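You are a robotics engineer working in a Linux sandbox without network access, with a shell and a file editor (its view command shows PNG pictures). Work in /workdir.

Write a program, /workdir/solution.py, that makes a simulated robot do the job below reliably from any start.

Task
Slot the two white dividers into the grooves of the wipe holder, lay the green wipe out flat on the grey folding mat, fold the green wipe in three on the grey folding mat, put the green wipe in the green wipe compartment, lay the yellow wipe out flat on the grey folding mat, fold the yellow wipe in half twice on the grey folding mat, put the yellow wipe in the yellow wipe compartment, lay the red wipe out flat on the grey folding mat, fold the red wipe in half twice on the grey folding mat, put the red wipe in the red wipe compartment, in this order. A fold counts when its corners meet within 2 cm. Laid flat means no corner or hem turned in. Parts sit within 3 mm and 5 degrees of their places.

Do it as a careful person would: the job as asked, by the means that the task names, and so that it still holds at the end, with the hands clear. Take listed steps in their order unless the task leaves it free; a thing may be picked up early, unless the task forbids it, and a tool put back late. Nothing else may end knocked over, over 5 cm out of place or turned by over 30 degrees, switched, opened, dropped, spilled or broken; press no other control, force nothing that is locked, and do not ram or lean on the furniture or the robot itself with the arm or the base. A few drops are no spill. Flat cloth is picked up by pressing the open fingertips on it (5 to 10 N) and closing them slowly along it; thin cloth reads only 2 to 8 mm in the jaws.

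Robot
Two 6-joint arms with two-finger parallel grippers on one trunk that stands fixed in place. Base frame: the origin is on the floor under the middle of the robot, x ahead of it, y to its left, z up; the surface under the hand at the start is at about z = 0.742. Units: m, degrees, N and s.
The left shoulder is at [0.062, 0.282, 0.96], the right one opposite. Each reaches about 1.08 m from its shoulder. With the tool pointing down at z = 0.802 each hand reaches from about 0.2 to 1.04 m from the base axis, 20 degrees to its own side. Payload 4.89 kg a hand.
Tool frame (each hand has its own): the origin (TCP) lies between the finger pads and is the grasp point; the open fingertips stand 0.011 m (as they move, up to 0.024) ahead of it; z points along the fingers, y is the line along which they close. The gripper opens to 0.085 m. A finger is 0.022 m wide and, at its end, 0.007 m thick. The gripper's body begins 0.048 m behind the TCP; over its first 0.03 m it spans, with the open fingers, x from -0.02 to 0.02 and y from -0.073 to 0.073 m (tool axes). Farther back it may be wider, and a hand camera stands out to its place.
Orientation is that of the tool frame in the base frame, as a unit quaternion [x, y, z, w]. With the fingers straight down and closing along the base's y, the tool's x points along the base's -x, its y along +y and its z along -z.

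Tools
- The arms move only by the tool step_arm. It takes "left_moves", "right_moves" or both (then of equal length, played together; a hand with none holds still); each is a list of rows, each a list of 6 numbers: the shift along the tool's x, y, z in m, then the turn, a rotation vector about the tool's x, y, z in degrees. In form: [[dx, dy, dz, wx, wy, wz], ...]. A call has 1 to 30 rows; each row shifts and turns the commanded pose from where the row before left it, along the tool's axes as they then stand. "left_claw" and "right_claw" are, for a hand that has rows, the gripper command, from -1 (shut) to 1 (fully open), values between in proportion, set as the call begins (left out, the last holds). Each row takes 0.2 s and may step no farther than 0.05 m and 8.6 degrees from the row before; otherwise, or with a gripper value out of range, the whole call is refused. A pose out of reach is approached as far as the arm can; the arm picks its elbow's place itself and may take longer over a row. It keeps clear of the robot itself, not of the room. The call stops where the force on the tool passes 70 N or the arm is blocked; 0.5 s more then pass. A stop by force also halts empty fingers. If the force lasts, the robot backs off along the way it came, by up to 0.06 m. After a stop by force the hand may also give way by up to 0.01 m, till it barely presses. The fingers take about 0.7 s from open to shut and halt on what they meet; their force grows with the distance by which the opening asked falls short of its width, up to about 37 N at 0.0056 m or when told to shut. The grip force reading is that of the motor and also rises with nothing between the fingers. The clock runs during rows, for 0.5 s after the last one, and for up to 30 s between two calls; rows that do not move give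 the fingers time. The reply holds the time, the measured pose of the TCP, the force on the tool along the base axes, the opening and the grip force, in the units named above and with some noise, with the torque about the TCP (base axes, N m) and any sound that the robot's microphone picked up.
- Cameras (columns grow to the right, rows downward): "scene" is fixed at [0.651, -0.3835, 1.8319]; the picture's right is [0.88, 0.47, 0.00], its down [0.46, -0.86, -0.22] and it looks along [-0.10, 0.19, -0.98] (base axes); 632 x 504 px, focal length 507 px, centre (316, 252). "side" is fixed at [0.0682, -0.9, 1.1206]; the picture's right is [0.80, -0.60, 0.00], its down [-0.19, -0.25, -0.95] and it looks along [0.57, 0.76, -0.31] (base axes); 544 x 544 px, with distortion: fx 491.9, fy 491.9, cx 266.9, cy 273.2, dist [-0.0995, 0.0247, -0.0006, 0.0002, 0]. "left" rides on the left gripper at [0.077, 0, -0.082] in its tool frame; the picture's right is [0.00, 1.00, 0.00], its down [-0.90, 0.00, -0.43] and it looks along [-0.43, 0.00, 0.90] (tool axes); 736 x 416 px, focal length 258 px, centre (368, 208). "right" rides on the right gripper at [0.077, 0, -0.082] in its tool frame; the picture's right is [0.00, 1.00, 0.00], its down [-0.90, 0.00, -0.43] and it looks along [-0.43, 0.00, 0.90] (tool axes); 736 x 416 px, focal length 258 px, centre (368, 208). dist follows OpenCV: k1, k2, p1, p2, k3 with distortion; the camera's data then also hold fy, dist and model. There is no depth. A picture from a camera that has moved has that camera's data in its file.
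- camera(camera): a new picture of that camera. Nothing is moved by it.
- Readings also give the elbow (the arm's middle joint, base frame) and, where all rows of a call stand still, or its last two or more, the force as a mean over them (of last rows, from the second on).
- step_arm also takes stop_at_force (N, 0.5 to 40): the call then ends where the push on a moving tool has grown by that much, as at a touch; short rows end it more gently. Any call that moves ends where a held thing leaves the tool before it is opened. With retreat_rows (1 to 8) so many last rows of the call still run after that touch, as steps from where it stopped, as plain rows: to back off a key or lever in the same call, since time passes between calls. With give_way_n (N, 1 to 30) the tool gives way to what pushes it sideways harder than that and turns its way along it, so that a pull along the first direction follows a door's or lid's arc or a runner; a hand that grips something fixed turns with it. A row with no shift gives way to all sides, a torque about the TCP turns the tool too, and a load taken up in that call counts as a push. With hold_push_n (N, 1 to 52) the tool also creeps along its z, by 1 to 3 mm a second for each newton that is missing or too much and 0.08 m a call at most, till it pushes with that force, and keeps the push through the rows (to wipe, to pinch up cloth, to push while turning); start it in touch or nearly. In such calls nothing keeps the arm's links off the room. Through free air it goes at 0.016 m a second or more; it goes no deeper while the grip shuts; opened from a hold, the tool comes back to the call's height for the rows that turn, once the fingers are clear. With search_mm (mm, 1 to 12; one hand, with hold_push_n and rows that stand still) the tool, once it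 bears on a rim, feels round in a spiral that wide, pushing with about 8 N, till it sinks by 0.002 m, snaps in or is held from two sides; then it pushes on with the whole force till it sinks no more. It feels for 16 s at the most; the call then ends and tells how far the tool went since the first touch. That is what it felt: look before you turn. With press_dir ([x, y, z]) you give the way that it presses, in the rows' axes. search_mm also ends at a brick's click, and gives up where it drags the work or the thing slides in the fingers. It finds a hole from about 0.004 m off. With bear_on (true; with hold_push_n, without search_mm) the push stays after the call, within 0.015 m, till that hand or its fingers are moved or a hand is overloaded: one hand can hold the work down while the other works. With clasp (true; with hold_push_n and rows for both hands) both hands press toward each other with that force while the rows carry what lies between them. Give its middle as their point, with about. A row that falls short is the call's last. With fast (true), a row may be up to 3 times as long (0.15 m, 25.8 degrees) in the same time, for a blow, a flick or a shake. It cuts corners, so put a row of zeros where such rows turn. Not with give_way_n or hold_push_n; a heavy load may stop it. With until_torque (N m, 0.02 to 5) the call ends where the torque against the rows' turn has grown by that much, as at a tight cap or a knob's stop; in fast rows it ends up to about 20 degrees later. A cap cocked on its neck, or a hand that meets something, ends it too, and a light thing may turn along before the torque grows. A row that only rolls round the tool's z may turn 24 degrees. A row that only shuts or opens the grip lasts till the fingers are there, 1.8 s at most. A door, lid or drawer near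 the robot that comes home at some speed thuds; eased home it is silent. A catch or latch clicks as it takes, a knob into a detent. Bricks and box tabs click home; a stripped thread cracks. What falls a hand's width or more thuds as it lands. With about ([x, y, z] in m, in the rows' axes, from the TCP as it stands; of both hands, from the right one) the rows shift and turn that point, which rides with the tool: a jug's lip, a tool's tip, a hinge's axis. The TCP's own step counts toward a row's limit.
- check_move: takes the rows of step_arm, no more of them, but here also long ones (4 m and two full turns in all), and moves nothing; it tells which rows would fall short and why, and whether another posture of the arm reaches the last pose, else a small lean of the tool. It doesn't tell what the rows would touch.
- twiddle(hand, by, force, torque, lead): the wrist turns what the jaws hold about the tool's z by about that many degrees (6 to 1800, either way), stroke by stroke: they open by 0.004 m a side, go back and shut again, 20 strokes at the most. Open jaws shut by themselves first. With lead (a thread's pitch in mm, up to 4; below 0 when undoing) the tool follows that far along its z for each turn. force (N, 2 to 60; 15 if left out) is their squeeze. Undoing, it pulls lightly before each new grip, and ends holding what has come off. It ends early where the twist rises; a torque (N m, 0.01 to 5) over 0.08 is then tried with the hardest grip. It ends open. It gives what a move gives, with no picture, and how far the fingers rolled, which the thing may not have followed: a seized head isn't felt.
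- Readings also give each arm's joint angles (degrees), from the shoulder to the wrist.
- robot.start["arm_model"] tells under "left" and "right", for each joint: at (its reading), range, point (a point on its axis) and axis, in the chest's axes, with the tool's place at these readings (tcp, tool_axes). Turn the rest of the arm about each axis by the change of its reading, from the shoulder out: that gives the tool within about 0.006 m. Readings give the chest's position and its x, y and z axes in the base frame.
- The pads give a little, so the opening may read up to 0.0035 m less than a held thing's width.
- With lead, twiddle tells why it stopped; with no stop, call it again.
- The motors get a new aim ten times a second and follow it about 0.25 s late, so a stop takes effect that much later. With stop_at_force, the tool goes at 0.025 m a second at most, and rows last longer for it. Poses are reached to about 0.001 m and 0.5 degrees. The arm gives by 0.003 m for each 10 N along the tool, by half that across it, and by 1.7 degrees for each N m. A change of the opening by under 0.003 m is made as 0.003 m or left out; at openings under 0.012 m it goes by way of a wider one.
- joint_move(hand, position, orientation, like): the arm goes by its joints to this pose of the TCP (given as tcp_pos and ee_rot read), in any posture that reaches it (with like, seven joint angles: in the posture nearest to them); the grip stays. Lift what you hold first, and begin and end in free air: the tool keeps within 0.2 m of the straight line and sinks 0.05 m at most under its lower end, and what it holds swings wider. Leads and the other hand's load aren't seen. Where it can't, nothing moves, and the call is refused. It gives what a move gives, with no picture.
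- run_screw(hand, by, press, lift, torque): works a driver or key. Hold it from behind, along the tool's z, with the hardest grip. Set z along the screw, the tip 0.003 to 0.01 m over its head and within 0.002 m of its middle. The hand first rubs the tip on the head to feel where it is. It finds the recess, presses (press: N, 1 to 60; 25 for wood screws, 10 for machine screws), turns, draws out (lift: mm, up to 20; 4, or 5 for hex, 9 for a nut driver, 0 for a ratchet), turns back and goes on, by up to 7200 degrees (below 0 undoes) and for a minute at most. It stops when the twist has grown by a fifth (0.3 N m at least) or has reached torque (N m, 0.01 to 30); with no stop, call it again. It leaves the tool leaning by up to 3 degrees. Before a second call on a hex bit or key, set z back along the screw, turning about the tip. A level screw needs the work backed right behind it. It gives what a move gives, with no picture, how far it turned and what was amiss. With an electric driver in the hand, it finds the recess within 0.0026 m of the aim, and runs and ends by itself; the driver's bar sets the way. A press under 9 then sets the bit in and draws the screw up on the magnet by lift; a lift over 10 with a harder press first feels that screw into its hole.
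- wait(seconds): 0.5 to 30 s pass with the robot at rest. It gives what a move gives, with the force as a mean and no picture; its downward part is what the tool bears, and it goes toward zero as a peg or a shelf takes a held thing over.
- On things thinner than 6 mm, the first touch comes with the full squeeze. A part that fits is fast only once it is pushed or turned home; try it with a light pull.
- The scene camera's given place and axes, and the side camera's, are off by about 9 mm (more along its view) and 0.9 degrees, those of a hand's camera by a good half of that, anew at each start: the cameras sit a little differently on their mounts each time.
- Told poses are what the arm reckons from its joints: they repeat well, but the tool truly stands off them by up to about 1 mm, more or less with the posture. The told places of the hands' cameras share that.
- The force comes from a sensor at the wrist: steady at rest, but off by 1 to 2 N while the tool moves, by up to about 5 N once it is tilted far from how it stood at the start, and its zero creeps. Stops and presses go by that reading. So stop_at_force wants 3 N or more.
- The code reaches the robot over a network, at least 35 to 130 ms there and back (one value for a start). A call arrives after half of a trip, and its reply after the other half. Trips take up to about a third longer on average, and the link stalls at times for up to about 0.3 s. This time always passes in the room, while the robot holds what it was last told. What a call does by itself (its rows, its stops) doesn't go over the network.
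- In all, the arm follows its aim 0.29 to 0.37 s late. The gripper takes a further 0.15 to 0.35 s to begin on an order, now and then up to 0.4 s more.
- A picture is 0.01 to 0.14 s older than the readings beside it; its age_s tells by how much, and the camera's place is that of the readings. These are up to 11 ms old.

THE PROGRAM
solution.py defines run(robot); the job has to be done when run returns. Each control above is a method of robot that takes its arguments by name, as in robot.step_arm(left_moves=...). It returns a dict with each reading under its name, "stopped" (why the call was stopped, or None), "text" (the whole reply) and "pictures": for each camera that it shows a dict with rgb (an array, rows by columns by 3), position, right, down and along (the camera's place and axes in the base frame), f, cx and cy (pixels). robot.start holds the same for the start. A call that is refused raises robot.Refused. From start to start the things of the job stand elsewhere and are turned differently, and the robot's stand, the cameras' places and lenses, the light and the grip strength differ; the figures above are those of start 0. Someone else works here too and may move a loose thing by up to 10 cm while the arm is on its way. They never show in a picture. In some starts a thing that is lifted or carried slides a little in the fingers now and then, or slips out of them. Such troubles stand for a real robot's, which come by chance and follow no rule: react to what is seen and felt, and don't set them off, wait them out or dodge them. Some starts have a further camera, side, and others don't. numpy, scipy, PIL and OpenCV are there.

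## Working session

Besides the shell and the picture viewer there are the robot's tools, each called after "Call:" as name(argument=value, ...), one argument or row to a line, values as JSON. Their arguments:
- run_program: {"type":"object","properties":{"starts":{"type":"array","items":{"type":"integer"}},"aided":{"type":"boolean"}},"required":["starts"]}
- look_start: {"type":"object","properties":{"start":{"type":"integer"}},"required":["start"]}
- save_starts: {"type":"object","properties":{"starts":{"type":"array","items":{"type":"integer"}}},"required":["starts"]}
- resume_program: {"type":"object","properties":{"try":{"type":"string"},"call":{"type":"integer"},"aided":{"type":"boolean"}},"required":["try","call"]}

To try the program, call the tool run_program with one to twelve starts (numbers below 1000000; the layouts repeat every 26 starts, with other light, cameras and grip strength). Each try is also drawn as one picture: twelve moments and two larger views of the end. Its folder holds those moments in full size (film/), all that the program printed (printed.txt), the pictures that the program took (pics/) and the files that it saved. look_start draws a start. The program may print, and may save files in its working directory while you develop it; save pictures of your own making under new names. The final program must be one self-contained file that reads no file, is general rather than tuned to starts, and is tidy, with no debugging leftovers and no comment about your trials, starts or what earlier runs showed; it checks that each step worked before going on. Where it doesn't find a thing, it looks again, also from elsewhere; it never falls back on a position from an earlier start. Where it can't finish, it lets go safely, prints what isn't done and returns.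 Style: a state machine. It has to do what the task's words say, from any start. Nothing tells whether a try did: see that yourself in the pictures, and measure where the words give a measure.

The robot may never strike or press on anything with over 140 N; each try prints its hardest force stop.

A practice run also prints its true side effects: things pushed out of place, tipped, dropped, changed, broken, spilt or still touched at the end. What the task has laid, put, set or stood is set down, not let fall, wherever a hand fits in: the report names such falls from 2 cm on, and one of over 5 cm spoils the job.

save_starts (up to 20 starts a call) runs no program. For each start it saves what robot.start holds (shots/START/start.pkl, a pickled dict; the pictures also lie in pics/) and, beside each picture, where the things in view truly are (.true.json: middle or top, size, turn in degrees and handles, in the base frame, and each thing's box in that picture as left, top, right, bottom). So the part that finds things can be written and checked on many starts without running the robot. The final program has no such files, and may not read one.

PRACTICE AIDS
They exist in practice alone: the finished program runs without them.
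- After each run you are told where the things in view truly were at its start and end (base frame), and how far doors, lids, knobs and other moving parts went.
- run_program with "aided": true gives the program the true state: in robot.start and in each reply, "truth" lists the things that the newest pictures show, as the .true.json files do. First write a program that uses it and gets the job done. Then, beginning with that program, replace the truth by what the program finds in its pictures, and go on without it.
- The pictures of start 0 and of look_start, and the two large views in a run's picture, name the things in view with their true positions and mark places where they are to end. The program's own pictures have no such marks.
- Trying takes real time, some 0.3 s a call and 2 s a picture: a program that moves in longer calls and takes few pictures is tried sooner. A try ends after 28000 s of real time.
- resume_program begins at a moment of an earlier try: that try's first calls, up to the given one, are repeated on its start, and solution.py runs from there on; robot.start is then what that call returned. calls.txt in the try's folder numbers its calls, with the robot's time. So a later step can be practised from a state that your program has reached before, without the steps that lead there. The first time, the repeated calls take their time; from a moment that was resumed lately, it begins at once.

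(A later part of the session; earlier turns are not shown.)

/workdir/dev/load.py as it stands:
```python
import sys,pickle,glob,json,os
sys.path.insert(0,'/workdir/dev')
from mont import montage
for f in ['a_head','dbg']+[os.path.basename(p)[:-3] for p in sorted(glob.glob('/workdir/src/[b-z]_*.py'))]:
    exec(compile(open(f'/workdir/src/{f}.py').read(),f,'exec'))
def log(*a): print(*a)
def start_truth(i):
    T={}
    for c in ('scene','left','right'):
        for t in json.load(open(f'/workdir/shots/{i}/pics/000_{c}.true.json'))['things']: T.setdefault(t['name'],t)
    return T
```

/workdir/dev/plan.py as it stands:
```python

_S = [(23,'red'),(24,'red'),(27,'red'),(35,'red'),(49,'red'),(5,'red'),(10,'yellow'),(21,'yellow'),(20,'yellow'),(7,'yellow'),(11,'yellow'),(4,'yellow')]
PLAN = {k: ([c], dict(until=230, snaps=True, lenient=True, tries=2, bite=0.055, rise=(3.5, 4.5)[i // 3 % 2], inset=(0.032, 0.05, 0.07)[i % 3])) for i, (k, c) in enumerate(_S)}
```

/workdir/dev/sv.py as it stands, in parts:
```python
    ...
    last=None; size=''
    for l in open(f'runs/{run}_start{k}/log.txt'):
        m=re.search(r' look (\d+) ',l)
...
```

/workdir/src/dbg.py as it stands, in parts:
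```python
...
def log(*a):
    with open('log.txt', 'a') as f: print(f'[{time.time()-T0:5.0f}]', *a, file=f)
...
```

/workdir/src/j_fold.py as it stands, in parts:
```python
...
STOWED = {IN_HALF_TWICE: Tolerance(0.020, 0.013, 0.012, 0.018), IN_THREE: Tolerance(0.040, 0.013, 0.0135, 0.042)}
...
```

Call:
run_program(
  starts=[23,24,27,35,49,5,10,21,20,7,11,4],
  aided=true,
)

```text
start 23: the program ran to its end; ended at 239 s after 162 calls; force stops 0; side effects: none; picture: runs/133_start23/film.png
truly, at the start (base frame, m): white divider middle [0.751, -0.465, 0.78], turned -90.0 degrees; white divider middle [0.795, -0.465, 0.78], turned -90.0 degrees; green wipe middle [0.848, 0.019, 0.757], its own corners [[0.874, 0.054, 0.741], [0.816, 0.109, 0.757], [0.859, -0.016, 0.741], [0.899, -0.078, 0.743]], 25% lying open; grey folding mat top [0.538, -0.105, 0.741], turned -90.0 degrees; green wipe compartment top [0.644, -0.473, 0.744], turned -90.0 degrees; yellow wipe middle [0.479, 0.278, 0.757], its own corners [[0.471, 0.247, 0.741], [0.559, 0.216, 0.751], [0.514, 0.382, 0.741], [0.384, 0.355, 0.741]], 33% lying open; yellow wipe compartment top [0.482, -0.387, 0.744], turned -90.0 degrees; red wipe middle [0.72, 0.24, 0.755], its own corners [[0.682, 0.263, 0.741], [0.62, 0.193, 0.756], [0.81, 0.2, 0.741], [0.819, 0.316, 0.742]], 33% lying open; red wipe compartment top [0.482, -0.559, 0.744], turned -90.0 degrees
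truly, at the end (base frame, m): white divider middle [0.751, -0.465, 0.78], turned -90.0 degrees; white divider middle [0.795, -0.465, 0.78], turned -90.0 degrees; green wipe middle [0.848, 0.019, 0.757], its own corners [[0.874, 0.054, 0.741], [0.816, 0.109, 0.757], [0.859, -0.016, 0.741], [0.899, -0.078, 0.743]], 25% lying open; grey folding mat top [0.538, -0.105, 0.741], turned -90.0 degrees; green wipe compartment top [0.644, -0.473, 0.744], turned -90.0 degrees; yellow wipe middle [0.479, 0.278, 0.757], its own corners [[0.471, 0.247, 0.741], [0.559, 0.216, 0.751], [0.514, 0.382, 0.741], [0.384, 0.355, 0.741]], 33% lying open; yellow wipe compartment top [0.482, -0.387, 0.744], turned -90.0 degrees; red wipe middle [0.549, -0.031, 0.751], its own corners [[0.525, -0.066, 0.742], [0.685, 0.066, 0.742], [0.569, -0.079, 0.742], [0.413, -0.137, 0.754]], 48% lying open; red wipe compartment top [0.482, -0.559, 0.744], turned -90.0 degrees
take corner: the fingers did not catch the corner
Not done: the red wipe

start 24: the program ran to its end; ended at 303 s after 182 calls; force stops 0; side effects: none; picture: runs/133_start24/film.png
truly, at the start (base frame, m): white divider middle [0.801, -0.465, 0.78], turned -90.0 degrees; white divider middle [0.845, -0.465, 0.78], turned -90.0 degrees; green wipe middle [0.909, 0.005, 0.755], its own corners [[0.916, 0.046, 0.741], [0.874, 0.11, 0.754], [0.9, -0.082, 0.745], [0.988, -0.037, 0.743]], 29% lying open; grey folding mat top [0.588, -0.105, 0.741], turned -90.0 degrees; green wipe compartment top [0.694, -0.473, 0.744], turned -90.0 degrees; yellow wipe middle [0.526, 0.265, 0.755], its own corners [[0.499, 0.227, 0.741], [0.56, 0.16, 0.755], [0.589, 0.354, 0.741], [0.443, 0.379, 0.743]], 38% lying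 open; yellow wipe compartment top [0.532, -0.387, 0.744], turned -90.0 degrees; red wipe middle [0.77, 0.24, 0.755], its own corners [[0.732, 0.263, 0.741], [0.67, 0.193, 0.756], [0.86, 0.2, 0.741], [0.869, 0.316, 0.742]], 33% lying open; red wipe compartment top [0.532, -0.559, 0.744], turned -90.0 degrees
truly, at the end (base frame, m): white divider middle [0.801, -0.465, 0.78], turned -90.0 degrees; white divider middle [0.845, -0.465, 0.78], turned -90.0 degrees; green wipe middle [0.909, 0.005, 0.755], its own corners [[0.916, 0.046, 0.741], [0.874, 0.11, 0.754], [0.9, -0.082, 0.745], [0.988, -0.037, 0.743]], 29% lying open; grey folding mat top [0.588, -0.105, 0.741], turned -90.0 degrees; green wipe compartment top [0.694, -0.473, 0.744], turned -90.0 degrees; yellow wipe middle [0.526, 0.265, 0.755], its own corners [[0.499, 0.227, 0.741], [0.56, 0.16, 0.755], [0.589, 0.354, 0.741], [0.443, 0.379, 0.743]], 38% lying open; yellow wipe compartment top [0.532, -0.387, 0.744], turned -90.0 degrees; red wipe middle [0.526, -0.572, 0.751], its own corners [[0.592, -0.622, 0.749], [0.59, -0.62, 0.745], [0.577, -0.628, 0.745], [0.586, -0.628, 0.756]], 24% lying open; red wipe compartment top [0.532, -0.559, 0.744], turned -90.0 degrees
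Not done: the red wipe

start 27: the program ran to its end; ended at 216 s after 142 calls; force stops 0; side effects: none; picture: runs/133_start27/film.png
truly, at the start (base frame, m): white divider middle [0.751, -0.365, 0.78], turned -90.0 degrees; white divider middle [0.795, -0.365, 0.78], turned -90.0 degrees; green wipe middle [0.838, 0.109, 0.756], its own corners [[0.867, 0.136, 0.741], [0.816, 0.206, 0.761], [0.777, 0.029, 0.741], [0.871, 0.016, 0.743]], 26% lying open; grey folding mat top [0.538, -0.005, 0.741], turned -90.0 degrees; green wipe compartment top [0.644, -0.373, 0.744], turned -90.0 degrees; yellow wipe middle [0.483, 0.299, 0.756], its own corners [[0.458, 0.273, 0.741], [0.521, 0.206, 0.758], [0.549, 0.387, 0.741], [0.451, 0.408, 0.742]], 30% lying open; yellow wipe compartment top [0.482, -0.287, 0.744], turned -90.0 degrees; red wipe middle [0.72, 0.341, 0.755], its own corners [[0.682, 0.363, 0.741], [0.62, 0.293, 0.756], [0.81, 0.301, 0.741], [0.819, 0.417, 0.742]], 33% lying open; red wipe compartment top [0.482, -0.459, 0.744], turned -90.0 degrees
truly, at the end (base frame, m): white divider middle [0.751, -0.365, 0.78], turned -90.0 degrees; white divider middle [0.795, -0.365, 0.78], turned -90.0 degrees; green wipe middle [0.838, 0.109, 0.756], its own corners [[0.867, 0.136, 0.741], [0.816, 0.206, 0.761], [0.777, 0.029, 0.741], [0.871, 0.016, 0.743]], 26% lying open; grey folding mat top [0.538, -0.005, 0.741], turned -90.0 degrees; green wipe compartment top [0.644, -0.373, 0.744], turned -90.0 degrees; yellow wipe middle [0.483, 0.299, 0.756], its own corners [[0.458, 0.273, 0.741], [0.521, 0.206, 0.758], [0.549, 0.387, 0.741], [0.451, 0.408, 0.742]], 30% lying open; yellow wipe compartment top [0.482, -0.287, 0.744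], turned -90.0 degrees; red wipe middle [0.478, -0.457, 0.752], its own corners [[0.548, -0.509, 0.745], [0.543, -0.51, 0.754], [0.538, -0.521, 0.758], [0.54, -0.489, 0.746]], 24% lying open; red wipe compartment top [0.482, -0.459, 0.744], turned -90.0 degrees
Not done: the red wipe

start 35: the program ran to its end; ended at 289 s after 183 calls; force stops 0; side effects: none; picture: runs/133_start35/film.png
truly, at the start (base frame, m): white divider middle [0.851, -0.315, 0.78], turned -90.0 degrees; white divider middle [0.895, -0.315, 0.78], turned -90.0 degrees; green wipe middle [0.945, 0.1, 0.756], its own corners [[0.969, 0.131, 0.741], [0.907, 0.194, 0.763], [0.848, 0.034, 0.741], [0.963, -0.002, 0.745]], 31% lying open; grey folding mat top [0.638, 0.045, 0.741], turned -90.0 degrees; green wipe compartment top [0.744, -0.323, 0.744], turned -90.0 degrees; yellow wipe middle [0.548, 0.394, 0.756], its own corners [[0.52, 0.358, 0.741], [0.583, 0.293, 0.75], [0.608, 0.481, 0.741], [0.471, 0.508, 0.744]], 36% lying open; yellow wipe compartment top [0.582, -0.237, 0.744], turned -90.0 degrees; red wipe middle [0.806, 0.421, 0.756], its own corners [[0.778, 0.449, 0.741], [0.701, 0.412, 0.753], [0.884, 0.385, 0.742], [0.916, 0.487, 0.746]], 35% lying open; red wipe compartment top [0.582, -0.409, 0.744], turned -90.0 degrees
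truly, at the end (base frame, m): white divider middle [0.851, -0.315, 0.78], turned -90.0 degrees; white divider middle [0.895, -0.315, 0.78], turned -90.0 degrees; green wipe middle [0.945, 0.1, 0.756], its own corners [[0.969, 0.131, 0.741], [0.907, 0.194, 0.763], [0.848, 0.034, 0.741], [0.963, -0.002, 0.745]], 31% lying open; grey folding mat top [0.638, 0.045, 0.741], turned -90.0 degrees; green wipe compartment top [0.744, -0.323, 0.744], turned -90.0 degrees; yellow wipe middle [0.548, 0.394, 0.756], its own corners [[0.52, 0.358, 0.741], [0.583, 0.293, 0.75], [0.608, 0.481, 0.741], [0.471, 0.508, 0.744]], 36% lying open; yellow wipe compartment top [0.582, -0.237, 0.744], turned -90.0 degrees; red wipe middle [0.558, -0.421, 0.751], its own corners [[0.625, -0.473, 0.747], [0.623, -0.473, 0.745], [0.62, -0.479, 0.766], [0.619, -0.462, 0.752]], 22% lying open; red wipe compartment top [0.582, -0.409, 0.744], turned -90.0 degrees
Not done: the red wipe

start 49: the program ran to its end; ended at 298 s after 200 calls; force stops 0; side effects: none; picture: runs/133_start49/film.png
truly, at the start (base frame, m): white divider middle [0.751, -0.465, 0.78], turned -90.0 degrees; white divider middle [0.795, -0.465, 0.78], turned -90.0 degrees; green wipe middle [0.848, 0.02, 0.757], its own corners [[0.874, 0.055, 0.741], [0.815, 0.109, 0.757], [0.859, -0.016, 0.741], [0.899, -0.077, 0.743]], 25% lying open; grey folding mat top [0.538, -0.105, 0.741], turned -90.0 degrees; green wipe compartment top [0.644, -0.473, 0.744], turned -90.0 degrees; yellow wipe middle [0.479, 0.278, 0.757], its own corners [[0.471, 0.247, 0.741], [0.559, 0.216, 0.751], [0.514, 0.382, 0.741], [0.384, 0.355, 0.741]], 33% lying open; yellow wipe compartment top [0.482, -0.387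, 0.744], turned -90.0 degrees; red wipe middle [0.72, 0.241, 0.755], its own corners [[0.682, 0.263, 0.741], [0.62, 0.193, 0.756], [0.81, 0.201, 0.741], [0.819, 0.317, 0.742]], 33% lying open; red wipe compartment top [0.482, -0.559, 0.744], turned -90.0 degrees
truly, at the end (base frame, m): white divider middle [0.751, -0.465, 0.78], turned -90.0 degrees; white divider middle [0.795, -0.465, 0.78], turned -90.0 degrees; green wipe middle [0.848, 0.02, 0.757], its own corners [[0.874, 0.055, 0.741], [0.815, 0.109, 0.757], [0.859, -0.016, 0.741], [0.899, -0.077, 0.743]], 25% lying open; grey folding mat top [0.538, -0.105, 0.741], turned -90.0 degrees; green wipe compartment top [0.644, -0.473, 0.744], turned -90.0 degrees; yellow wipe middle [0.479, 0.278, 0.757], its own corners [[0.471, 0.247, 0.741], [0.559, 0.216, 0.751], [0.514, 0.382, 0.741], [0.384, 0.355, 0.741]], 33% lying open; yellow wipe compartment top [0.482, -0.387, 0.744], turned -90.0 degrees; red wipe middle [0.469, -0.569, 0.75], its own corners [[0.539, -0.621, 0.745], [0.524, -0.626, 0.747], [0.524, -0.627, 0.745], [0.532, -0.625, 0.758]], 24% lying open; red wipe compartment top [0.482, -0.559, 0.744], turned -90.0 degrees
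Not done: the red wipe

start 5: the program ran to its end; ended at 228 s after 151 calls; force stops 0; side effects: none; picture: runs/133_start5/film.png
truly, at the start (base frame, m): white divider middle [0.801, -0.365, 0.78], turned -90.0 degrees; white divider middle [0.845, -0.365, 0.78], turned -90.0 degrees; green wipe middle [0.883, 0.09, 0.757], its own corners [[0.896, 0.126, 0.741], [0.83, 0.182, 0.761], [0.881, -0.026, 0.75], [0.893, 0.008, 0.741]], 28% lying open; grey folding mat top [0.588, -0.005, 0.741], turned -90.0 degrees; green wipe compartment top [0.694, -0.373, 0.744], turned -90.0 degrees; yellow wipe middle [0.545, 0.321, 0.755], its own corners [[0.543, 0.292, 0.741], [0.601, 0.228, 0.755], [0.515, 0.383, 0.743], [0.524, 0.403, 0.741]], 26% lying open; yellow wipe compartment top [0.532, -0.287, 0.744], turned -90.0 degrees; red wipe middle [0.814, 0.385, 0.754], its own corners [[0.773, 0.41, 0.741], [0.715, 0.346, 0.751], [0.909, 0.335, 0.741], [0.929, 0.454, 0.743]], 33% lying open; red wipe compartment top [0.532, -0.459, 0.744], turned -90.0 degrees
truly, at the end (base frame, m): white divider middle [0.801, -0.365, 0.78], turned -90.0 degrees; white divider middle [0.845, -0.365, 0.78], turned -90.0 degrees; green wipe middle [0.883, 0.09, 0.757], its own corners [[0.896, 0.126, 0.741], [0.83, 0.182, 0.761], [0.881, -0.026, 0.75], [0.893, 0.008, 0.741]], 28% lying open; grey folding mat top [0.588, -0.005, 0.741], turned -90.0 degrees; green wipe compartment top [0.694, -0.373, 0.744], turned -90.0 degrees; yellow wipe middle [0.545, 0.321, 0.755], its own corners [[0.543, 0.292, 0.741], [0.601, 0.228, 0.755], [0.515, 0.383, 0.743], [0.524, 0.403, 0.741]], 26% lying open; yellow wipe compartment top [0.532, -0.287, 0.744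], turned -90.0 degrees; red wipe middle [0.524, -0.457, 0.751], its own corners [[0.597, -0.511, 0.745], [0.498, -0.469, 0.767], [0.598, -0.509, 0.756], [0.601, -0.511, 0.745]], 25% lying open; red wipe compartment top [0.532, -0.459, 0.744], turned -90.0 degrees
Not done: the red wipe

start 10: the program ran to its end; ended at 316 s after 189 calls; force stops 0; side effects: none; picture: runs/133_start10/film.png
truly, at the start (base frame, m): white divider middle [0.701, -0.315, 0.78], turned -90.0 degrees; white divider middle [0.745, -0.315, 0.78], turned -90.0 degrees; green wipe middle [0.745, 0.155, 0.755], its own corners [[0.745, 0.205, 0.741], [0.684, 0.24, 0.758], [0.688, 0.06, 0.741], [0.82, 0.063, 0.743]], 31% lying open; grey folding mat top [0.488, 0.045, 0.741], turned -90.0 degrees; green wipe compartment top [0.594, -0.323, 0.744], turned -90.0 degrees; yellow wipe middle [0.446, 0.356, 0.756], its own corners [[0.436, 0.321, 0.741], [0.494, 0.266, 0.748], [0.474, 0.457, 0.741], [0.403, 0.438, 0.741]], 33% lying open; yellow wipe compartment top [0.432, -0.237, 0.744], turned -90.0 degrees; red wipe middle [0.67, 0.39, 0.755], its own corners [[0.632, 0.413, 0.741], [0.57, 0.343, 0.756], [0.76, 0.35, 0.741], [0.769, 0.466, 0.742]], 33% lying open; red wipe compartment top [0.432, -0.409, 0.744], turned -90.0 degrees
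truly, at the end (base frame, m): white divider middle [0.701, -0.315, 0.78], turned -90.0 degrees; white divider middle [0.745, -0.315, 0.78], turned -90.0 degrees; green wipe middle [0.746, 0.156, 0.755], its own corners [[0.743, 0.206, 0.742], [0.687, 0.244, 0.758], [0.688, 0.06, 0.741], [0.82, 0.063, 0.743]], 31% lying open; grey folding mat top [0.488, 0.045, 0.741], turned -90.0 degrees; green wipe compartment top [0.594, -0.323, 0.744], turned -90.0 degrees; yellow wipe middle [0.406, -0.247, 0.752], its own corners [[0.476, -0.296, 0.754], [0.476, -0.296, 0.767], [0.472, -0.301, 0.745], [0.467, -0.294, 0.748]], 23% lying open; yellow wipe compartment top [0.432, -0.237, 0.744], turned -90.0 degrees; red wipe middle [0.67, 0.391, 0.755], its own corners [[0.632, 0.413, 0.741], [0.567, 0.348, 0.758], [0.76, 0.35, 0.741], [0.769, 0.466, 0.742]], 33% lying open; red wipe compartment top [0.432, -0.409, 0.744], turned -90.0 degrees
take corner: the wipe does not overhang the table as it should
Not done: the yellow wipe

start 21: the program ran to its end; ended at 279 s after 156 calls; force stops 0; side effects: none; picture: runs/133_start21/film.png
truly, at the start (base frame, m): white divider middle [0.851, -0.365, 0.78], turned -90.0 degrees; white divider middle [0.895, -0.365, 0.78], turned -90.0 degrees; green wipe middle [0.923, 0.057, 0.754], its own corners [[0.944, 0.098, 0.741], [0.878, 0.157, 0.761], [0.896, -0.043, 0.741], [0.954, -0.046, 0.741]], 30% lying open; grey folding mat top [0.638, -0.005, 0.741], turned -90.0 degrees; green wipe compartment top [0.744, -0.373, 0.744], turned -90.0 degrees; yellow wipe middle [0.555, 0.335, 0.756], its own corners [[0.538, 0.313, 0.741], [0.575, 0.232, 0.75], [0.593, 0.413, 0.741], [0.548, 0.436, 0.741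]], 32% lying open; yellow wipe compartment top [0.582, -0.287, 0.744], turned -90.0 degrees; red wipe middle [0.871, 0.384, 0.755], its own corners [[0.839, 0.396, 0.741], [0.788, 0.325, 0.756], [0.967, 0.337, 0.741], [0.955, 0.495, 0.745]], 37% lying open; red wipe compartment top [0.582, -0.459, 0.744], turned -90.0 degrees
truly, at the end (base frame, m): white divider middle [0.851, -0.365, 0.78], turned -90.0 degrees; white divider middle [0.895, -0.365, 0.78], turned -90.0 degrees; green wipe middle [0.923, 0.057, 0.754], its own corners [[0.944, 0.098, 0.741], [0.878, 0.157, 0.761], [0.896, -0.043, 0.741], [0.954, -0.046, 0.741]], 30% lying open; grey folding mat top [0.638, -0.005, 0.741], turned -90.0 degrees; green wipe compartment top [0.744, -0.373, 0.744], turned -90.0 degrees; yellow wipe middle [0.562, -0.287, 0.749], its own corners [[0.627, -0.349, 0.745], [0.623, -0.347, 0.747], [0.621, -0.349, 0.745], [0.629, -0.349, 0.757]], 25% lying open; yellow wipe compartment top [0.582, -0.287, 0.744], turned -90.0 degrees; red wipe middle [0.871, 0.384, 0.755], its own corners [[0.839, 0.396, 0.741], [0.788, 0.325, 0.756], [0.967, 0.337, 0.741], [0.955, 0.495, 0.745]], 37% lying open; red wipe compartment top [0.582, -0.459, 0.744], turned -90.0 degrees
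fold: the pinch did not catch the wipe
Not done: the yellow wipe

start 20: the program ran to its end; ended at 299 s after 196 calls; force stops 0; side effects: none; picture: runs/133_start20/film.png
truly, at the start (base frame, m): white divider middle [0.851, -0.415, 0.78], turned -90.0 degrees; white divider middle [0.895, -0.415, 0.78], turned -90.0 degrees; green wipe middle [0.915, -0.017, 0.754], its own corners [[0.944, 0.027, 0.741], [0.885, 0.09, 0.754], [0.862, -0.102, 0.741], [0.984, -0.143, 0.746]], 39% lying open; grey folding mat top [0.638, -0.055, 0.741], turned -90.0 degrees; green wipe compartment top [0.744, -0.423, 0.744], turned -90.0 degrees; yellow wipe middle [0.544, 0.304, 0.754], its own corners [[0.526, 0.243, 0.741], [0.607, 0.211, 0.768], [0.585, 0.398, 0.741], [0.439, 0.376, 0.738]], 38% lying open; yellow wipe compartment top [0.582, -0.337, 0.744], turned -90.0 degrees; red wipe middle [0.85, 0.342, 0.756], its own corners [[0.798, 0.355, 0.741], [0.774, 0.264, 0.761], [0.947, 0.309, 0.741], [0.916, 0.466, 0.744]], 38% lying open; red wipe compartment top [0.582, -0.509, 0.744], turned -90.0 degrees
truly, at the end (base frame, m): white divider middle [0.851, -0.415, 0.78], turned -90.0 degrees; white divider middle [0.895, -0.415, 0.78], turned -90.0 degrees; green wipe middle [0.915, -0.017, 0.754], its own corners [[0.944, 0.027, 0.741], [0.885, 0.09, 0.754], [0.862, -0.102, 0.741], [0.984, -0.143, 0.746]], 39% lying open; grey folding mat top [0.638, -0.055, 0.741], turned -90.0 degrees; green wipe compartment top [0.744, -0.423, 0.744], turned -90.0 degrees; yellow wipe middle [0.566, -0.342, 0.75], its own corners [[0.633, -0.397, 0.747], [0.619, -0.392, 0.751], [0.635, -0.401, 0.755], [0.624, -0.405, 0.745]], 25% lying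 open; yellow wipe compartment top [0.582, -0.337, 0.744], turned -90.0 degrees; red wipe middle [0.85, 0.342, 0.756], its own corners [[0.798, 0.355, 0.741], [0.774, 0.264, 0.761], [0.947, 0.309, 0.741], [0.916, 0.466, 0.744]], 38% lying open; red wipe compartment top [0.582, -0.509, 0.744], turned -90.0 degrees
Not done: the yellow wipe

start 7: the program ran to its end; ended at 280 s after 177 calls; force stops 0; side effects: none; picture: runs/133_start7/film.png
truly, at the start (base frame, m): white divider middle [0.851, -0.415, 0.78], turned -90.0 degrees; white divider middle [0.895, -0.415, 0.78], turned -90.0 degrees; green wipe middle [0.907, 0.023, 0.755], its own corners [[0.93, 0.065, 0.741], [0.858, 0.117, 0.767], [0.851, -0.068, 0.741], [0.956, -0.08, 0.743]], 30% lying open; grey folding mat top [0.638, -0.055, 0.741], turned -90.0 degrees; green wipe compartment top [0.744, -0.423, 0.744], turned -90.0 degrees; yellow wipe middle [0.571, 0.302, 0.757], its own corners [[0.551, 0.259, 0.741], [0.622, 0.212, 0.751], [0.58, 0.39, 0.742], [0.523, 0.387, 0.741]], 32% lying open; yellow wipe compartment top [0.582, -0.337, 0.744], turned -90.0 degrees; red wipe middle [0.816, 0.343, 0.756], its own corners [[0.774, 0.365, 0.741], [0.72, 0.298, 0.755], [0.907, 0.298, 0.741], [0.914, 0.45, 0.743]], 37% lying open; red wipe compartment top [0.582, -0.509, 0.744], turned -90.0 degrees
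truly, at the end (base frame, m): white divider middle [0.851, -0.415, 0.78], turned -90.0 degrees; white divider middle [0.895, -0.415, 0.78], turned -90.0 degrees; green wipe middle [0.907, 0.023, 0.755], its own corners [[0.93, 0.065, 0.741], [0.858, 0.117, 0.767], [0.851, -0.068, 0.741], [0.956, -0.08, 0.743]], 30% lying open; grey folding mat top [0.638, -0.055, 0.741], turned -90.0 degrees; green wipe compartment top [0.744, -0.423, 0.744], turned -90.0 degrees; yellow wipe middle [0.568, -0.342, 0.751], its own corners [[0.626, -0.406, 0.745], [0.632, -0.403, 0.75], [0.64, -0.397, 0.745], [0.638, -0.397, 0.75]], 25% lying open; yellow wipe compartment top [0.582, -0.337, 0.744], turned -90.0 degrees; red wipe middle [0.816, 0.343, 0.756], its own corners [[0.774, 0.365, 0.741], [0.72, 0.298, 0.755], [0.907, 0.298, 0.741], [0.914, 0.45, 0.743]], 37% lying open; red wipe compartment top [0.582, -0.509, 0.744], turned -90.0 degrees
Not done: the yellow wipe

start 11: the program ran to its end; ended at 204 s after 122 calls; force stops 0; side effects: none; picture: runs/133_start11/film.png
truly, at the start (base frame, m): white divider middle [0.851, -0.365, 0.78], turned -90.0 degrees; white divider middle [0.895, -0.365, 0.78], turned -90.0 degrees; green wipe middle [0.932, 0.068, 0.755], its own corners [[0.946, 0.103, 0.741], [0.894, 0.162, 0.76], [0.898, -0.029, 0.741], [0.989, -0.034, 0.743]], 31% lying open; grey folding mat top [0.638, -0.005, 0.741], turned -90.0 degrees; green wipe compartment top [0.744, -0.373, 0.744], turned -90.0 degrees; yellow wipe middle [0.579, 0.386, 0.755], its own corners [[0.579, 0.351, 0.741], [0.646, 0.303, 0.752], [0.558, 0.46, 0.741], [0.542, 0.462, 0.741]], 30% lying open; yellow wipe compartment top [0.582, -0.287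, 0.744], turned -90.0 degrees; red wipe middle [0.831, 0.383, 0.755], its own corners [[0.794, 0.396, 0.741], [0.75, 0.308, 0.763], [0.939, 0.324, 0.741], [0.92, 0.485, 0.743]], 35% lying open; red wipe compartment top [0.582, -0.459, 0.744], turned -90.0 degrees
truly, at the end (base frame, m): white divider middle [0.851, -0.365, 0.78], turned -90.0 degrees; white divider middle [0.895, -0.365, 0.78], turned -90.0 degrees; green wipe middle [0.932, 0.068, 0.755], its own corners [[0.946, 0.103, 0.741], [0.894, 0.162, 0.76], [0.898, -0.029, 0.741], [0.989, -0.034, 0.743]], 31% lying open; grey folding mat top [0.638, -0.005, 0.741], turned -90.0 degrees; green wipe compartment top [0.744, -0.373, 0.744], turned -90.0 degrees; yellow wipe middle [0.558, -0.29, 0.755], its own corners [[0.555, -0.365, 0.746], [0.638, -0.341, 0.751], [0.647, -0.333, 0.753], [0.637, -0.335, 0.745]], 24% lying open; yellow wipe compartment top [0.582, -0.287, 0.744], turned -90.0 degrees; red wipe middle [0.831, 0.383, 0.755], its own corners [[0.794, 0.396, 0.741], [0.75, 0.308, 0.763], [0.939, 0.324, 0.741], [0.92, 0.485, 0.743]], 35% lying open; red wipe compartment top [0.582, -0.459, 0.744], turned -90.0 degrees
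Not done: the yellow wipe

start 4: the program ran to its end; ended at 296 s after 185 calls; force stops 0; side effects: none; picture: runs/133_start4/film.png
truly, at the start (base frame, m): white divider middle [0.851, -0.365, 0.78], turned -90.0 degrees; white divider middle [0.895, -0.365, 0.78], turned -90.0 degrees; green wipe middle [0.926, 0.122, 0.756], its own corners [[0.944, 0.152, 0.741], [0.904, 0.22, 0.745], [0.907, 0.028, 0.741], [1.003, 0.082, 0.743]], 28% lying open; grey folding mat top [0.638, -0.005, 0.741], turned -90.0 degrees; green wipe compartment top [0.744, -0.373, 0.744], turned -90.0 degrees; yellow wipe middle [0.618, 0.359, 0.757], its own corners [[0.591, 0.321, 0.741], [0.641, 0.243, 0.759], [0.625, 0.437, 0.741], [0.573, 0.446, 0.741]], 35% lying open; yellow wipe compartment top [0.582, -0.287, 0.744], turned -90.0 degrees; red wipe middle [0.82, 0.34, 0.755], its own corners [[0.782, 0.363, 0.741], [0.72, 0.293, 0.756], [0.91, 0.3, 0.741], [0.919, 0.416, 0.742]], 33% lying open; red wipe compartment top [0.582, -0.459, 0.744], turned -90.0 degrees
truly, at the end (base frame, m): white divider middle [0.851, -0.365, 0.78], turned -90.0 degrees; white divider middle [0.895, -0.365, 0.78], turned -90.0 degrees; green wipe middle [0.926, 0.122, 0.756], its own corners [[0.944, 0.152, 0.741], [0.904, 0.22, 0.745], [0.907, 0.028, 0.741], [1.003, 0.082, 0.743]], 28% lying open; grey folding mat top [0.638, -0.005, 0.741], turned -90.0 degrees; green wipe compartment top [0.744, -0.373, 0.744], turned -90.0 degrees; yellow wipe middle [0.569, -0.285, 0.75], its own corners [[0.63, -0.352, 0.76], [0.637, -0.349, 0.748], [0.64, -0.346, 0.745], [0.629, -0.343, 0.745]], 25% lying open; yellow wipe compartment top [0.582, -0.287, 0.744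], turned -90.0 degrees; red wipe middle [0.82, 0.34, 0.755], its own corners [[0.782, 0.363, 0.741], [0.72, 0.293, 0.756], [0.91, 0.3, 0.741], [0.919, 0.416, 0.742]], 33% lying open; red wipe compartment top [0.582, -0.459, 0.744], turned -90.0 degrees
spread: the pinch did not catch the wipe
spread: the pinch did not catch the wipe
Not done: the yellow wipe
```

```bash
cd /workdir && cat > dev/v5.py <<'E'
import sys,re,numpy as np
run=sys.argv[1]
exec(open('dev/plan.py').read())
def pts(s): return np.array([[float(v) for v in p.split(',')] for p in s.split()[:4]])
def sp(c): return '%3.0f/%-3.0f'%(np.linalg.norm(c[:,None,:2]-c[None,:,:2],axis=-1).max(),np.linalg.norm(c[:,None]-c[None],axis=-1).max())
for k in PLAN:
    print(k,{a:b for a,b in PLAN[k][1].items() if a not in('until','snaps','lenient','tries')}); line=''
    for l in open(f'runs/{run}_start{k}/log.txt'):
        m=re.search(r'TRUE (look2|pinched|laid|STOWED) . \S+ (.*)',l)
        if m:
            c=pts(m.group(2))
            if m.group(1)=='look2': line='   mat '+sp(c)
            elif line: line+=f' {m.group(1)[:3]} '+sp(c)
        m=re.search(r"PINCH \[\('r', 4, (\S+), (\S+)\)",l)
        if m: line+=' o%.1f'%(1000*float(m.group(2)))
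        m=re.search(r'HANG high (\S+) (.*)',l)
        if m: line+=' hang o%.1f %s'%(1000*float(m.group(1)),sp(pts(m.group(2))))
        if 'SIZE -1' in l: print(line,l[l.index('SIZE')+8:].strip().replace('.0','').replace('.','')); line='              '
E
python3 dev/v5.py 133
```

```text
23 {'bite': 0.055, 'rise': 3.5, 'inset': 0.032}
24 {'bite': 0.055, 'rise': 3.5, 'inset': 0.05}
   mat  10/14  o8.8 pin  15/30  hang o8.4  18/29  lai  23/32  STO   9/12  [[-0, -10], [3, -4]] blunt 5 setback 0 dent [1 1 3 1]
               o6.8 pin   8/15  hang o6.4   7/18  lai   6/18  STO  16/18  [[-17, -2], [5, -7]] blunt 7 setback 0 dent [1 1 5 2]
               o9.2 pin   5/10  hang o8.4  10/13  lai   6/13  STO  17/18  [[-21, 2], [6, -1]] blunt 9 setback 0 dent [1 3 4 3]
               o8.8 pin   5/12  hang o8.4  10/13  lai   8/13  STO  16/17  [[-22, 1], [8, -1]] blunt 10 setback 0 dent [0 4 4 3]
27 {'bite': 0.055, 'rise': 3.5, 'inset': 0.07}
   mat   7/9   o10.4 pin  36/58  hang o10.0  55/62  lai  46/59  STO  16/17  [[-3, -2], [5, 1]] blunt 5 setback 0 dent [0 2 1 1]
               o7.6 pin  24/47  hang o4.8  49/65  lai  26/48  STO  22/25  [[-6, -9], [4, -1]] blunt 6 setback 0 dent [1 1 1 0]
               o6.0 pin  16/45  hang o5.6  21/48  lai  19/50  STO  32/34  [[-8, -18], [3, 5]] blunt 6 setback 0 dent [0 1 6 1]
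35 {'bite': 0.055, 'rise': 4.5, 'inset': 0.032}
   mat  20/21  o5.2 pin  11/35  hang o4.8  10/35  lai  10/35  STO  18/18  [[-1, -11], [6, -1]] blunt 5 setback 23 dent [0 2 1 1]
               o6.4 pin  16/32  hang o5.2  17/33  lai  16/32  STO  22/22  [[-9, -12], [9, -3]] blunt 3 setback 0 dent [0 3 4 1]
               o7.6 pin  10/32  hang o6.4  10/37  lai  10/37  STO  17/22  [[-9, -13], [8, -2]] blunt 6 setback 0 dent [1 2 2 1]
49 {'bite': 0.055, 'rise': 4.5, 'inset': 0.05}
   mat  16/21  o8.0 pin  19/25  hang o7.2  15/29  lai  14/25  STO  16/19  [[-1, -2], [6, -4]] blunt 3 setback 10 dent [1 3 1 0]
               o8.4 pin  20/20  hang o7.2  17/22  lai  17/22  STO  16/26  [[1, 0], [5, -4]] blunt 2 setback 10 dent [0 3 1 1]
               o8.0 pin  11/33  hang o6.4  11/32  lai  14/31  STO  15/19  [[-1, 1], [4, -3]] blunt 5 setback 10 dent [0 1 1 1]
               o8.0 pin  17/20  hang o7.2  14/24  lai  13/23  STO  16/16  [[-4, 2], [5, -1]] blunt 4 setback 4 dent [1 2 1 0]
               o8.4 pin  13/18  hang o8.0  16/21  lai  13/18  STO  16/16  [[-14, 3], [8, -4]] blunt 4 setback 2 dent [0 2 3 1]
5 {'bite': 0.055, 'rise': 4.5, 'inset': 0.07}
   mat  31/32  o6.1 pin  21/25  hang o5.7  45/45  lai  67/70  STO 111/113 [[3, -7], [7, -9]] blunt 7 setback 0 dent [1 1 1 2]
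10 {'bite': 0.055, 'rise': 3.5, 'inset': 0.032}
   mat  22/22  o7.5 pin  13/41  hang o6.7  17/42  lai  17/42  STO   9/23  [[-2, -15], [10, -6]] blunt 14 setback 0 dent [1 2 1 2]
21 {'bite': 0.055, 'rise': 3.5, 'inset': 0.05}
   mat   7/11  o8.0 pin   7/40  hang o7.6  33/56  lai  16/50  STO   8/14  [[-7, -6], [3, -1]] blunt 5 setback 0 dent [1 3 1 0]
20 {'bite': 0.055, 'rise': 3.5, 'inset': 0.07}
   mat  14/19  o9.6 pin  17/32  hang o7.6  21/36  lai  18/37  STO  17/20  [[-5, -6], [2, -1]] blunt 5 setback 0 dent [1 7 1 1]
               o9.9 pin  22/23  hang o9.6  22/24  lai  22/24  STO  19/21  [[-8, -9], [1, -1]] blunt 5 setback 0 dent [0 1 7 1]
               o8.3 pin  20/21  hang o7.9  20/22  lai  20/25  STO  20/20  [[-11, -9], [1, -1]] blunt 6 setback 0 dent [1 1 7 1]
               o8.3 pin  19/20  hang o7.9  20/21  lai  19/21  STO  18/19  [[-13, -10], [1, 1]] blunt 6 setback 0 dent [0 1 7 1]
7 {'bite': 0.055, 'rise': 4.5, 'inset': 0.032}
   mat   6/14  o6.6 pin   7/38  hang o5.9  12/38  lai  11/38  STO  14/22  [[0, -11], [3, -5]] blunt 2 setback 0 dent [-0  1  1  1]
               o10.9 pin  15/43  hang o9.4  11/48  lai  10/48  STO  21/24  [[3, -23], [8, -3]] blunt 6 setback 0 dent [1 2 3 4]
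               o9.7 pin   6/16  hang o9.7   5/16  lai   4/15  STO  17/17  [[-13, -3], [3, 2]] blunt 10 setback 0 dent [1 2 5 3]
11 {'bite': 0.055, 'rise': 4.5, 'inset': 0.05}
   mat  12/16  o10.3 pin  13/35  hang o10.1  95/240 lai  64/75  STO  97/98  [[8, -25], [14, -6]] blunt 9 setback 3 dent [1 4 2 2]
4 {'bite': 0.055, 'rise': 4.5, 'inset': 0.07}
   mat  13/15  o6.0 pin  26/43  hang o5.5  31/44  lai  40/51  STO  14/20  [[3, -4], [4, 1]] blunt 6 setback 0 dent [1 1 5 1]
               o5.3 pin  25/45  hang o5.3  27/42  lai  34/49  STO  12/19  [[-1, -2], [3, 1]] blunt 6 setback 0 dent [1 5 1 1]
```

```bash
cd /workdir && cat dev/pick.py; python3 dev/pick.py 133 'STOWED' 0.095 8 1.0 24 27 35 49 5 10 21 20 7 11 4
```

```text
"""top views of the looks that precede TRUE lines matching a pattern: python3 dev/pick.py RUN 'look2 g' half cols scale starts..."""
import sys,re,glob
sys.path.insert(0,'/workdir/dev')
from load import *
run,pat,half,cols,scale=sys.argv[1],sys.argv[2],float(sys.argv[3]),int(sys.argv[4]),float(sys.argv[5])
ims=[]; nmax=int(os.environ.get('N',99))
for k in sys.argv[6:]:
    n=0
    for l in open(f'runs/{run}_start{k}/log.txt'):
        m=re.search(r' look (\d+) (\w+)',l)
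        if m: f=f'runs/{run}_start{k}/look{int(m.group(1)):03d}_{m.group(2)}.pkl'
        m=re.search(r'TRUE ('+pat+')',l)
        if m and n<nmax:
            n+=1
            d=pickle.load(open(f,'rb')); p=d['pic']; p['rgb']=p['rgb'].astype(np.float32)*d['gains'].astype(np.float32); v=View(d['name'],p,d['error'])
            c={'g':'green','y':'yellow','r':'red'}[re.search(r'TRUE \S+ (.)',l).group(1)]; t=d['truth'][c+' wipe']
            top=TopView(v,np.array(t['centre'][:2]),half,cell=0.001/scale)
            im=np.clip(top.rgb*float(os.environ.get('G',1.3)),0,255).astype(np.uint8)[...,::-1].copy()
            if not os.environ.get('NOMARK'):
                for q in t['own_corners']:
                    u=top.to_pixels(v.on_plane(v.project(np.array(q)),MAT_Z)); cv2.circle(im,(int(u[0]),int(u[1])),2,(255,0,255),-1)
            im=np.ascontiguousarray(np.rot90(im.transpose(1,0,2),2))
            cv2.putText(im,f'{k} {m.group(1)} #{f[-13:-9].strip("k_")}',(3,12),0,0.4,(255,255,255),1); ims.append(im)
while len(ims)%cols: ims.append(np.zeros_like(ims[0]))
cv2.imwrite('tmp/v.png',np.vstack([np.hstack(ims[i:i+cols]) for i in range(0,len(ims),cols)]))
```

View /workdir/tmp/v.png

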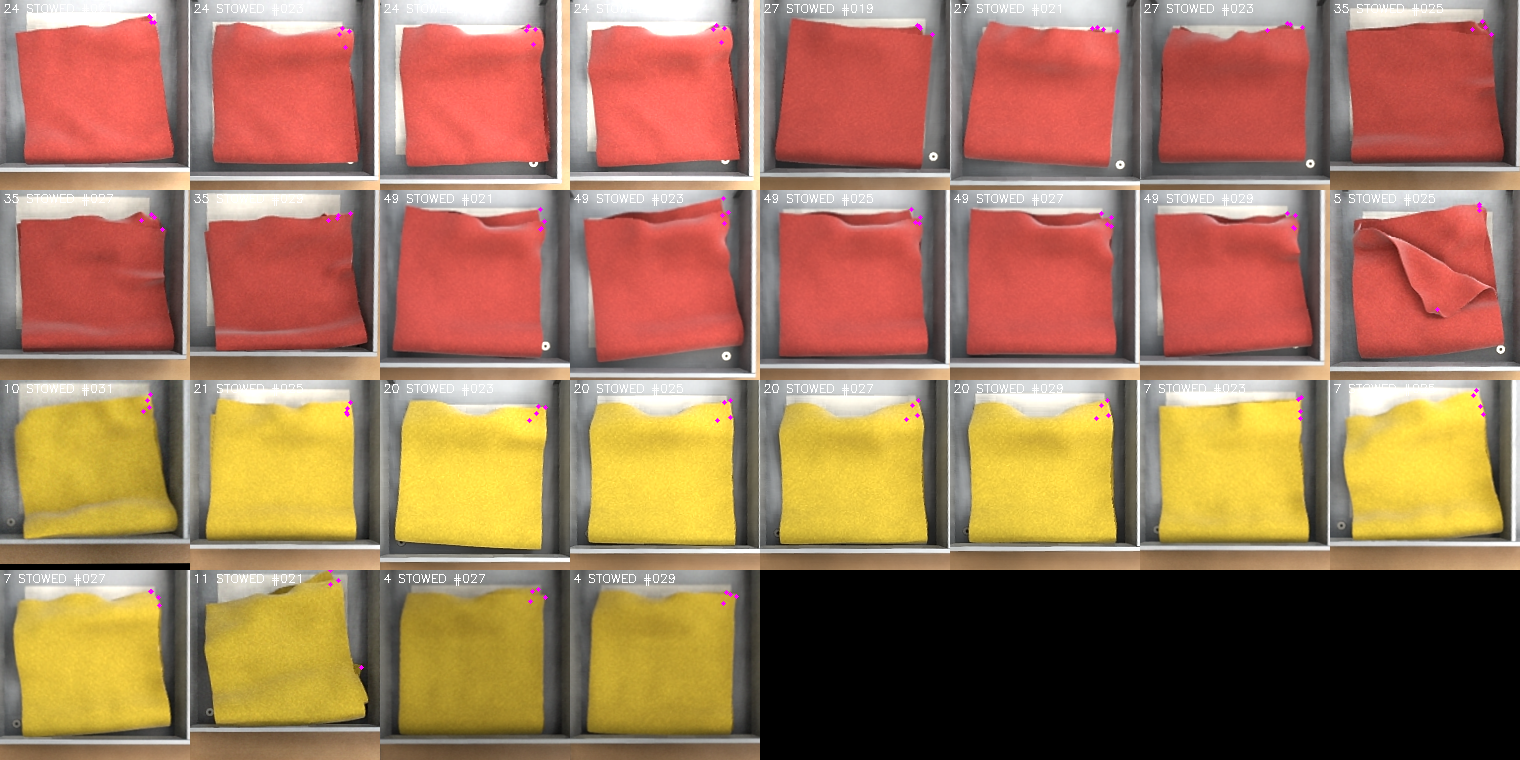

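```bash
cd /workdir && cat > dev/v1.py <<'E'
import sys,re,numpy as np,glob
def pts(s): return np.array([[float(v) for v in p.split(',')] for p in s.split()[:4]])
def sp(c): return '%3.0f/%-3.0f'%(np.linalg.norm(c[:,None,:2]-c[None,:,:2],axis=-1).max(),np.linalg.norm(c[:,None]-c[None],axis=-1).max())
for run in sys.argv[1:]:
  for f in sorted(glob.glob(f'runs/{run}_start*/log.txt')):
    line=''
    for l in open(f):
        m=re.search(r'TRUE (look2|pinched|laid|STOWED) [yr] \S+ (.*)',l)
        if m:
            c=pts(m.group(2))
            if m.group(1)=='look2': line=f[5:-8].replace('start','').ljust(8)+' mat '+sp(c); c0=c
            elif line: line+=f' {m.group(1)[:3]} '+sp(c)
        m=re.search(r"PINCH \[\('r', 4, (\S+), (\S+)\)",l)
        if m: line+=' o%4.1f'%(1000*float(m.group(2)))
        m=re.search(r'HANG high (\S+) (.*)',l)
        if m: line+=' hang o%4.1f %s'%(1000*float(m.group(1)),sp(pts(m.group(2))))
        if 'SIZE -1' in l and line:
            f2=lambda c:' '.join('%d,%d'%tuple(p) for p in (c-c.mean(0))[:,:2])
            print(line,l[l.index('blunt'):l.index('dent')].replace('setback','sb'),'|',f2(c0),'|',f2(-c)); line=''
E
python3 dev/v1.py 120 121 122 123 124 125 132
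```

```text
Traceback (most recent call last):
  File "/workdir/dev/v1.py", line 19, in <module>
    print(line,l[l.index('blunt'):l.index('dent')].replace('setback','sb'),'|',f2(c0),'|',f2(-c)); line=''
                 ~~~~~~~^^^^^^^^^
ValueError: substring not found
```

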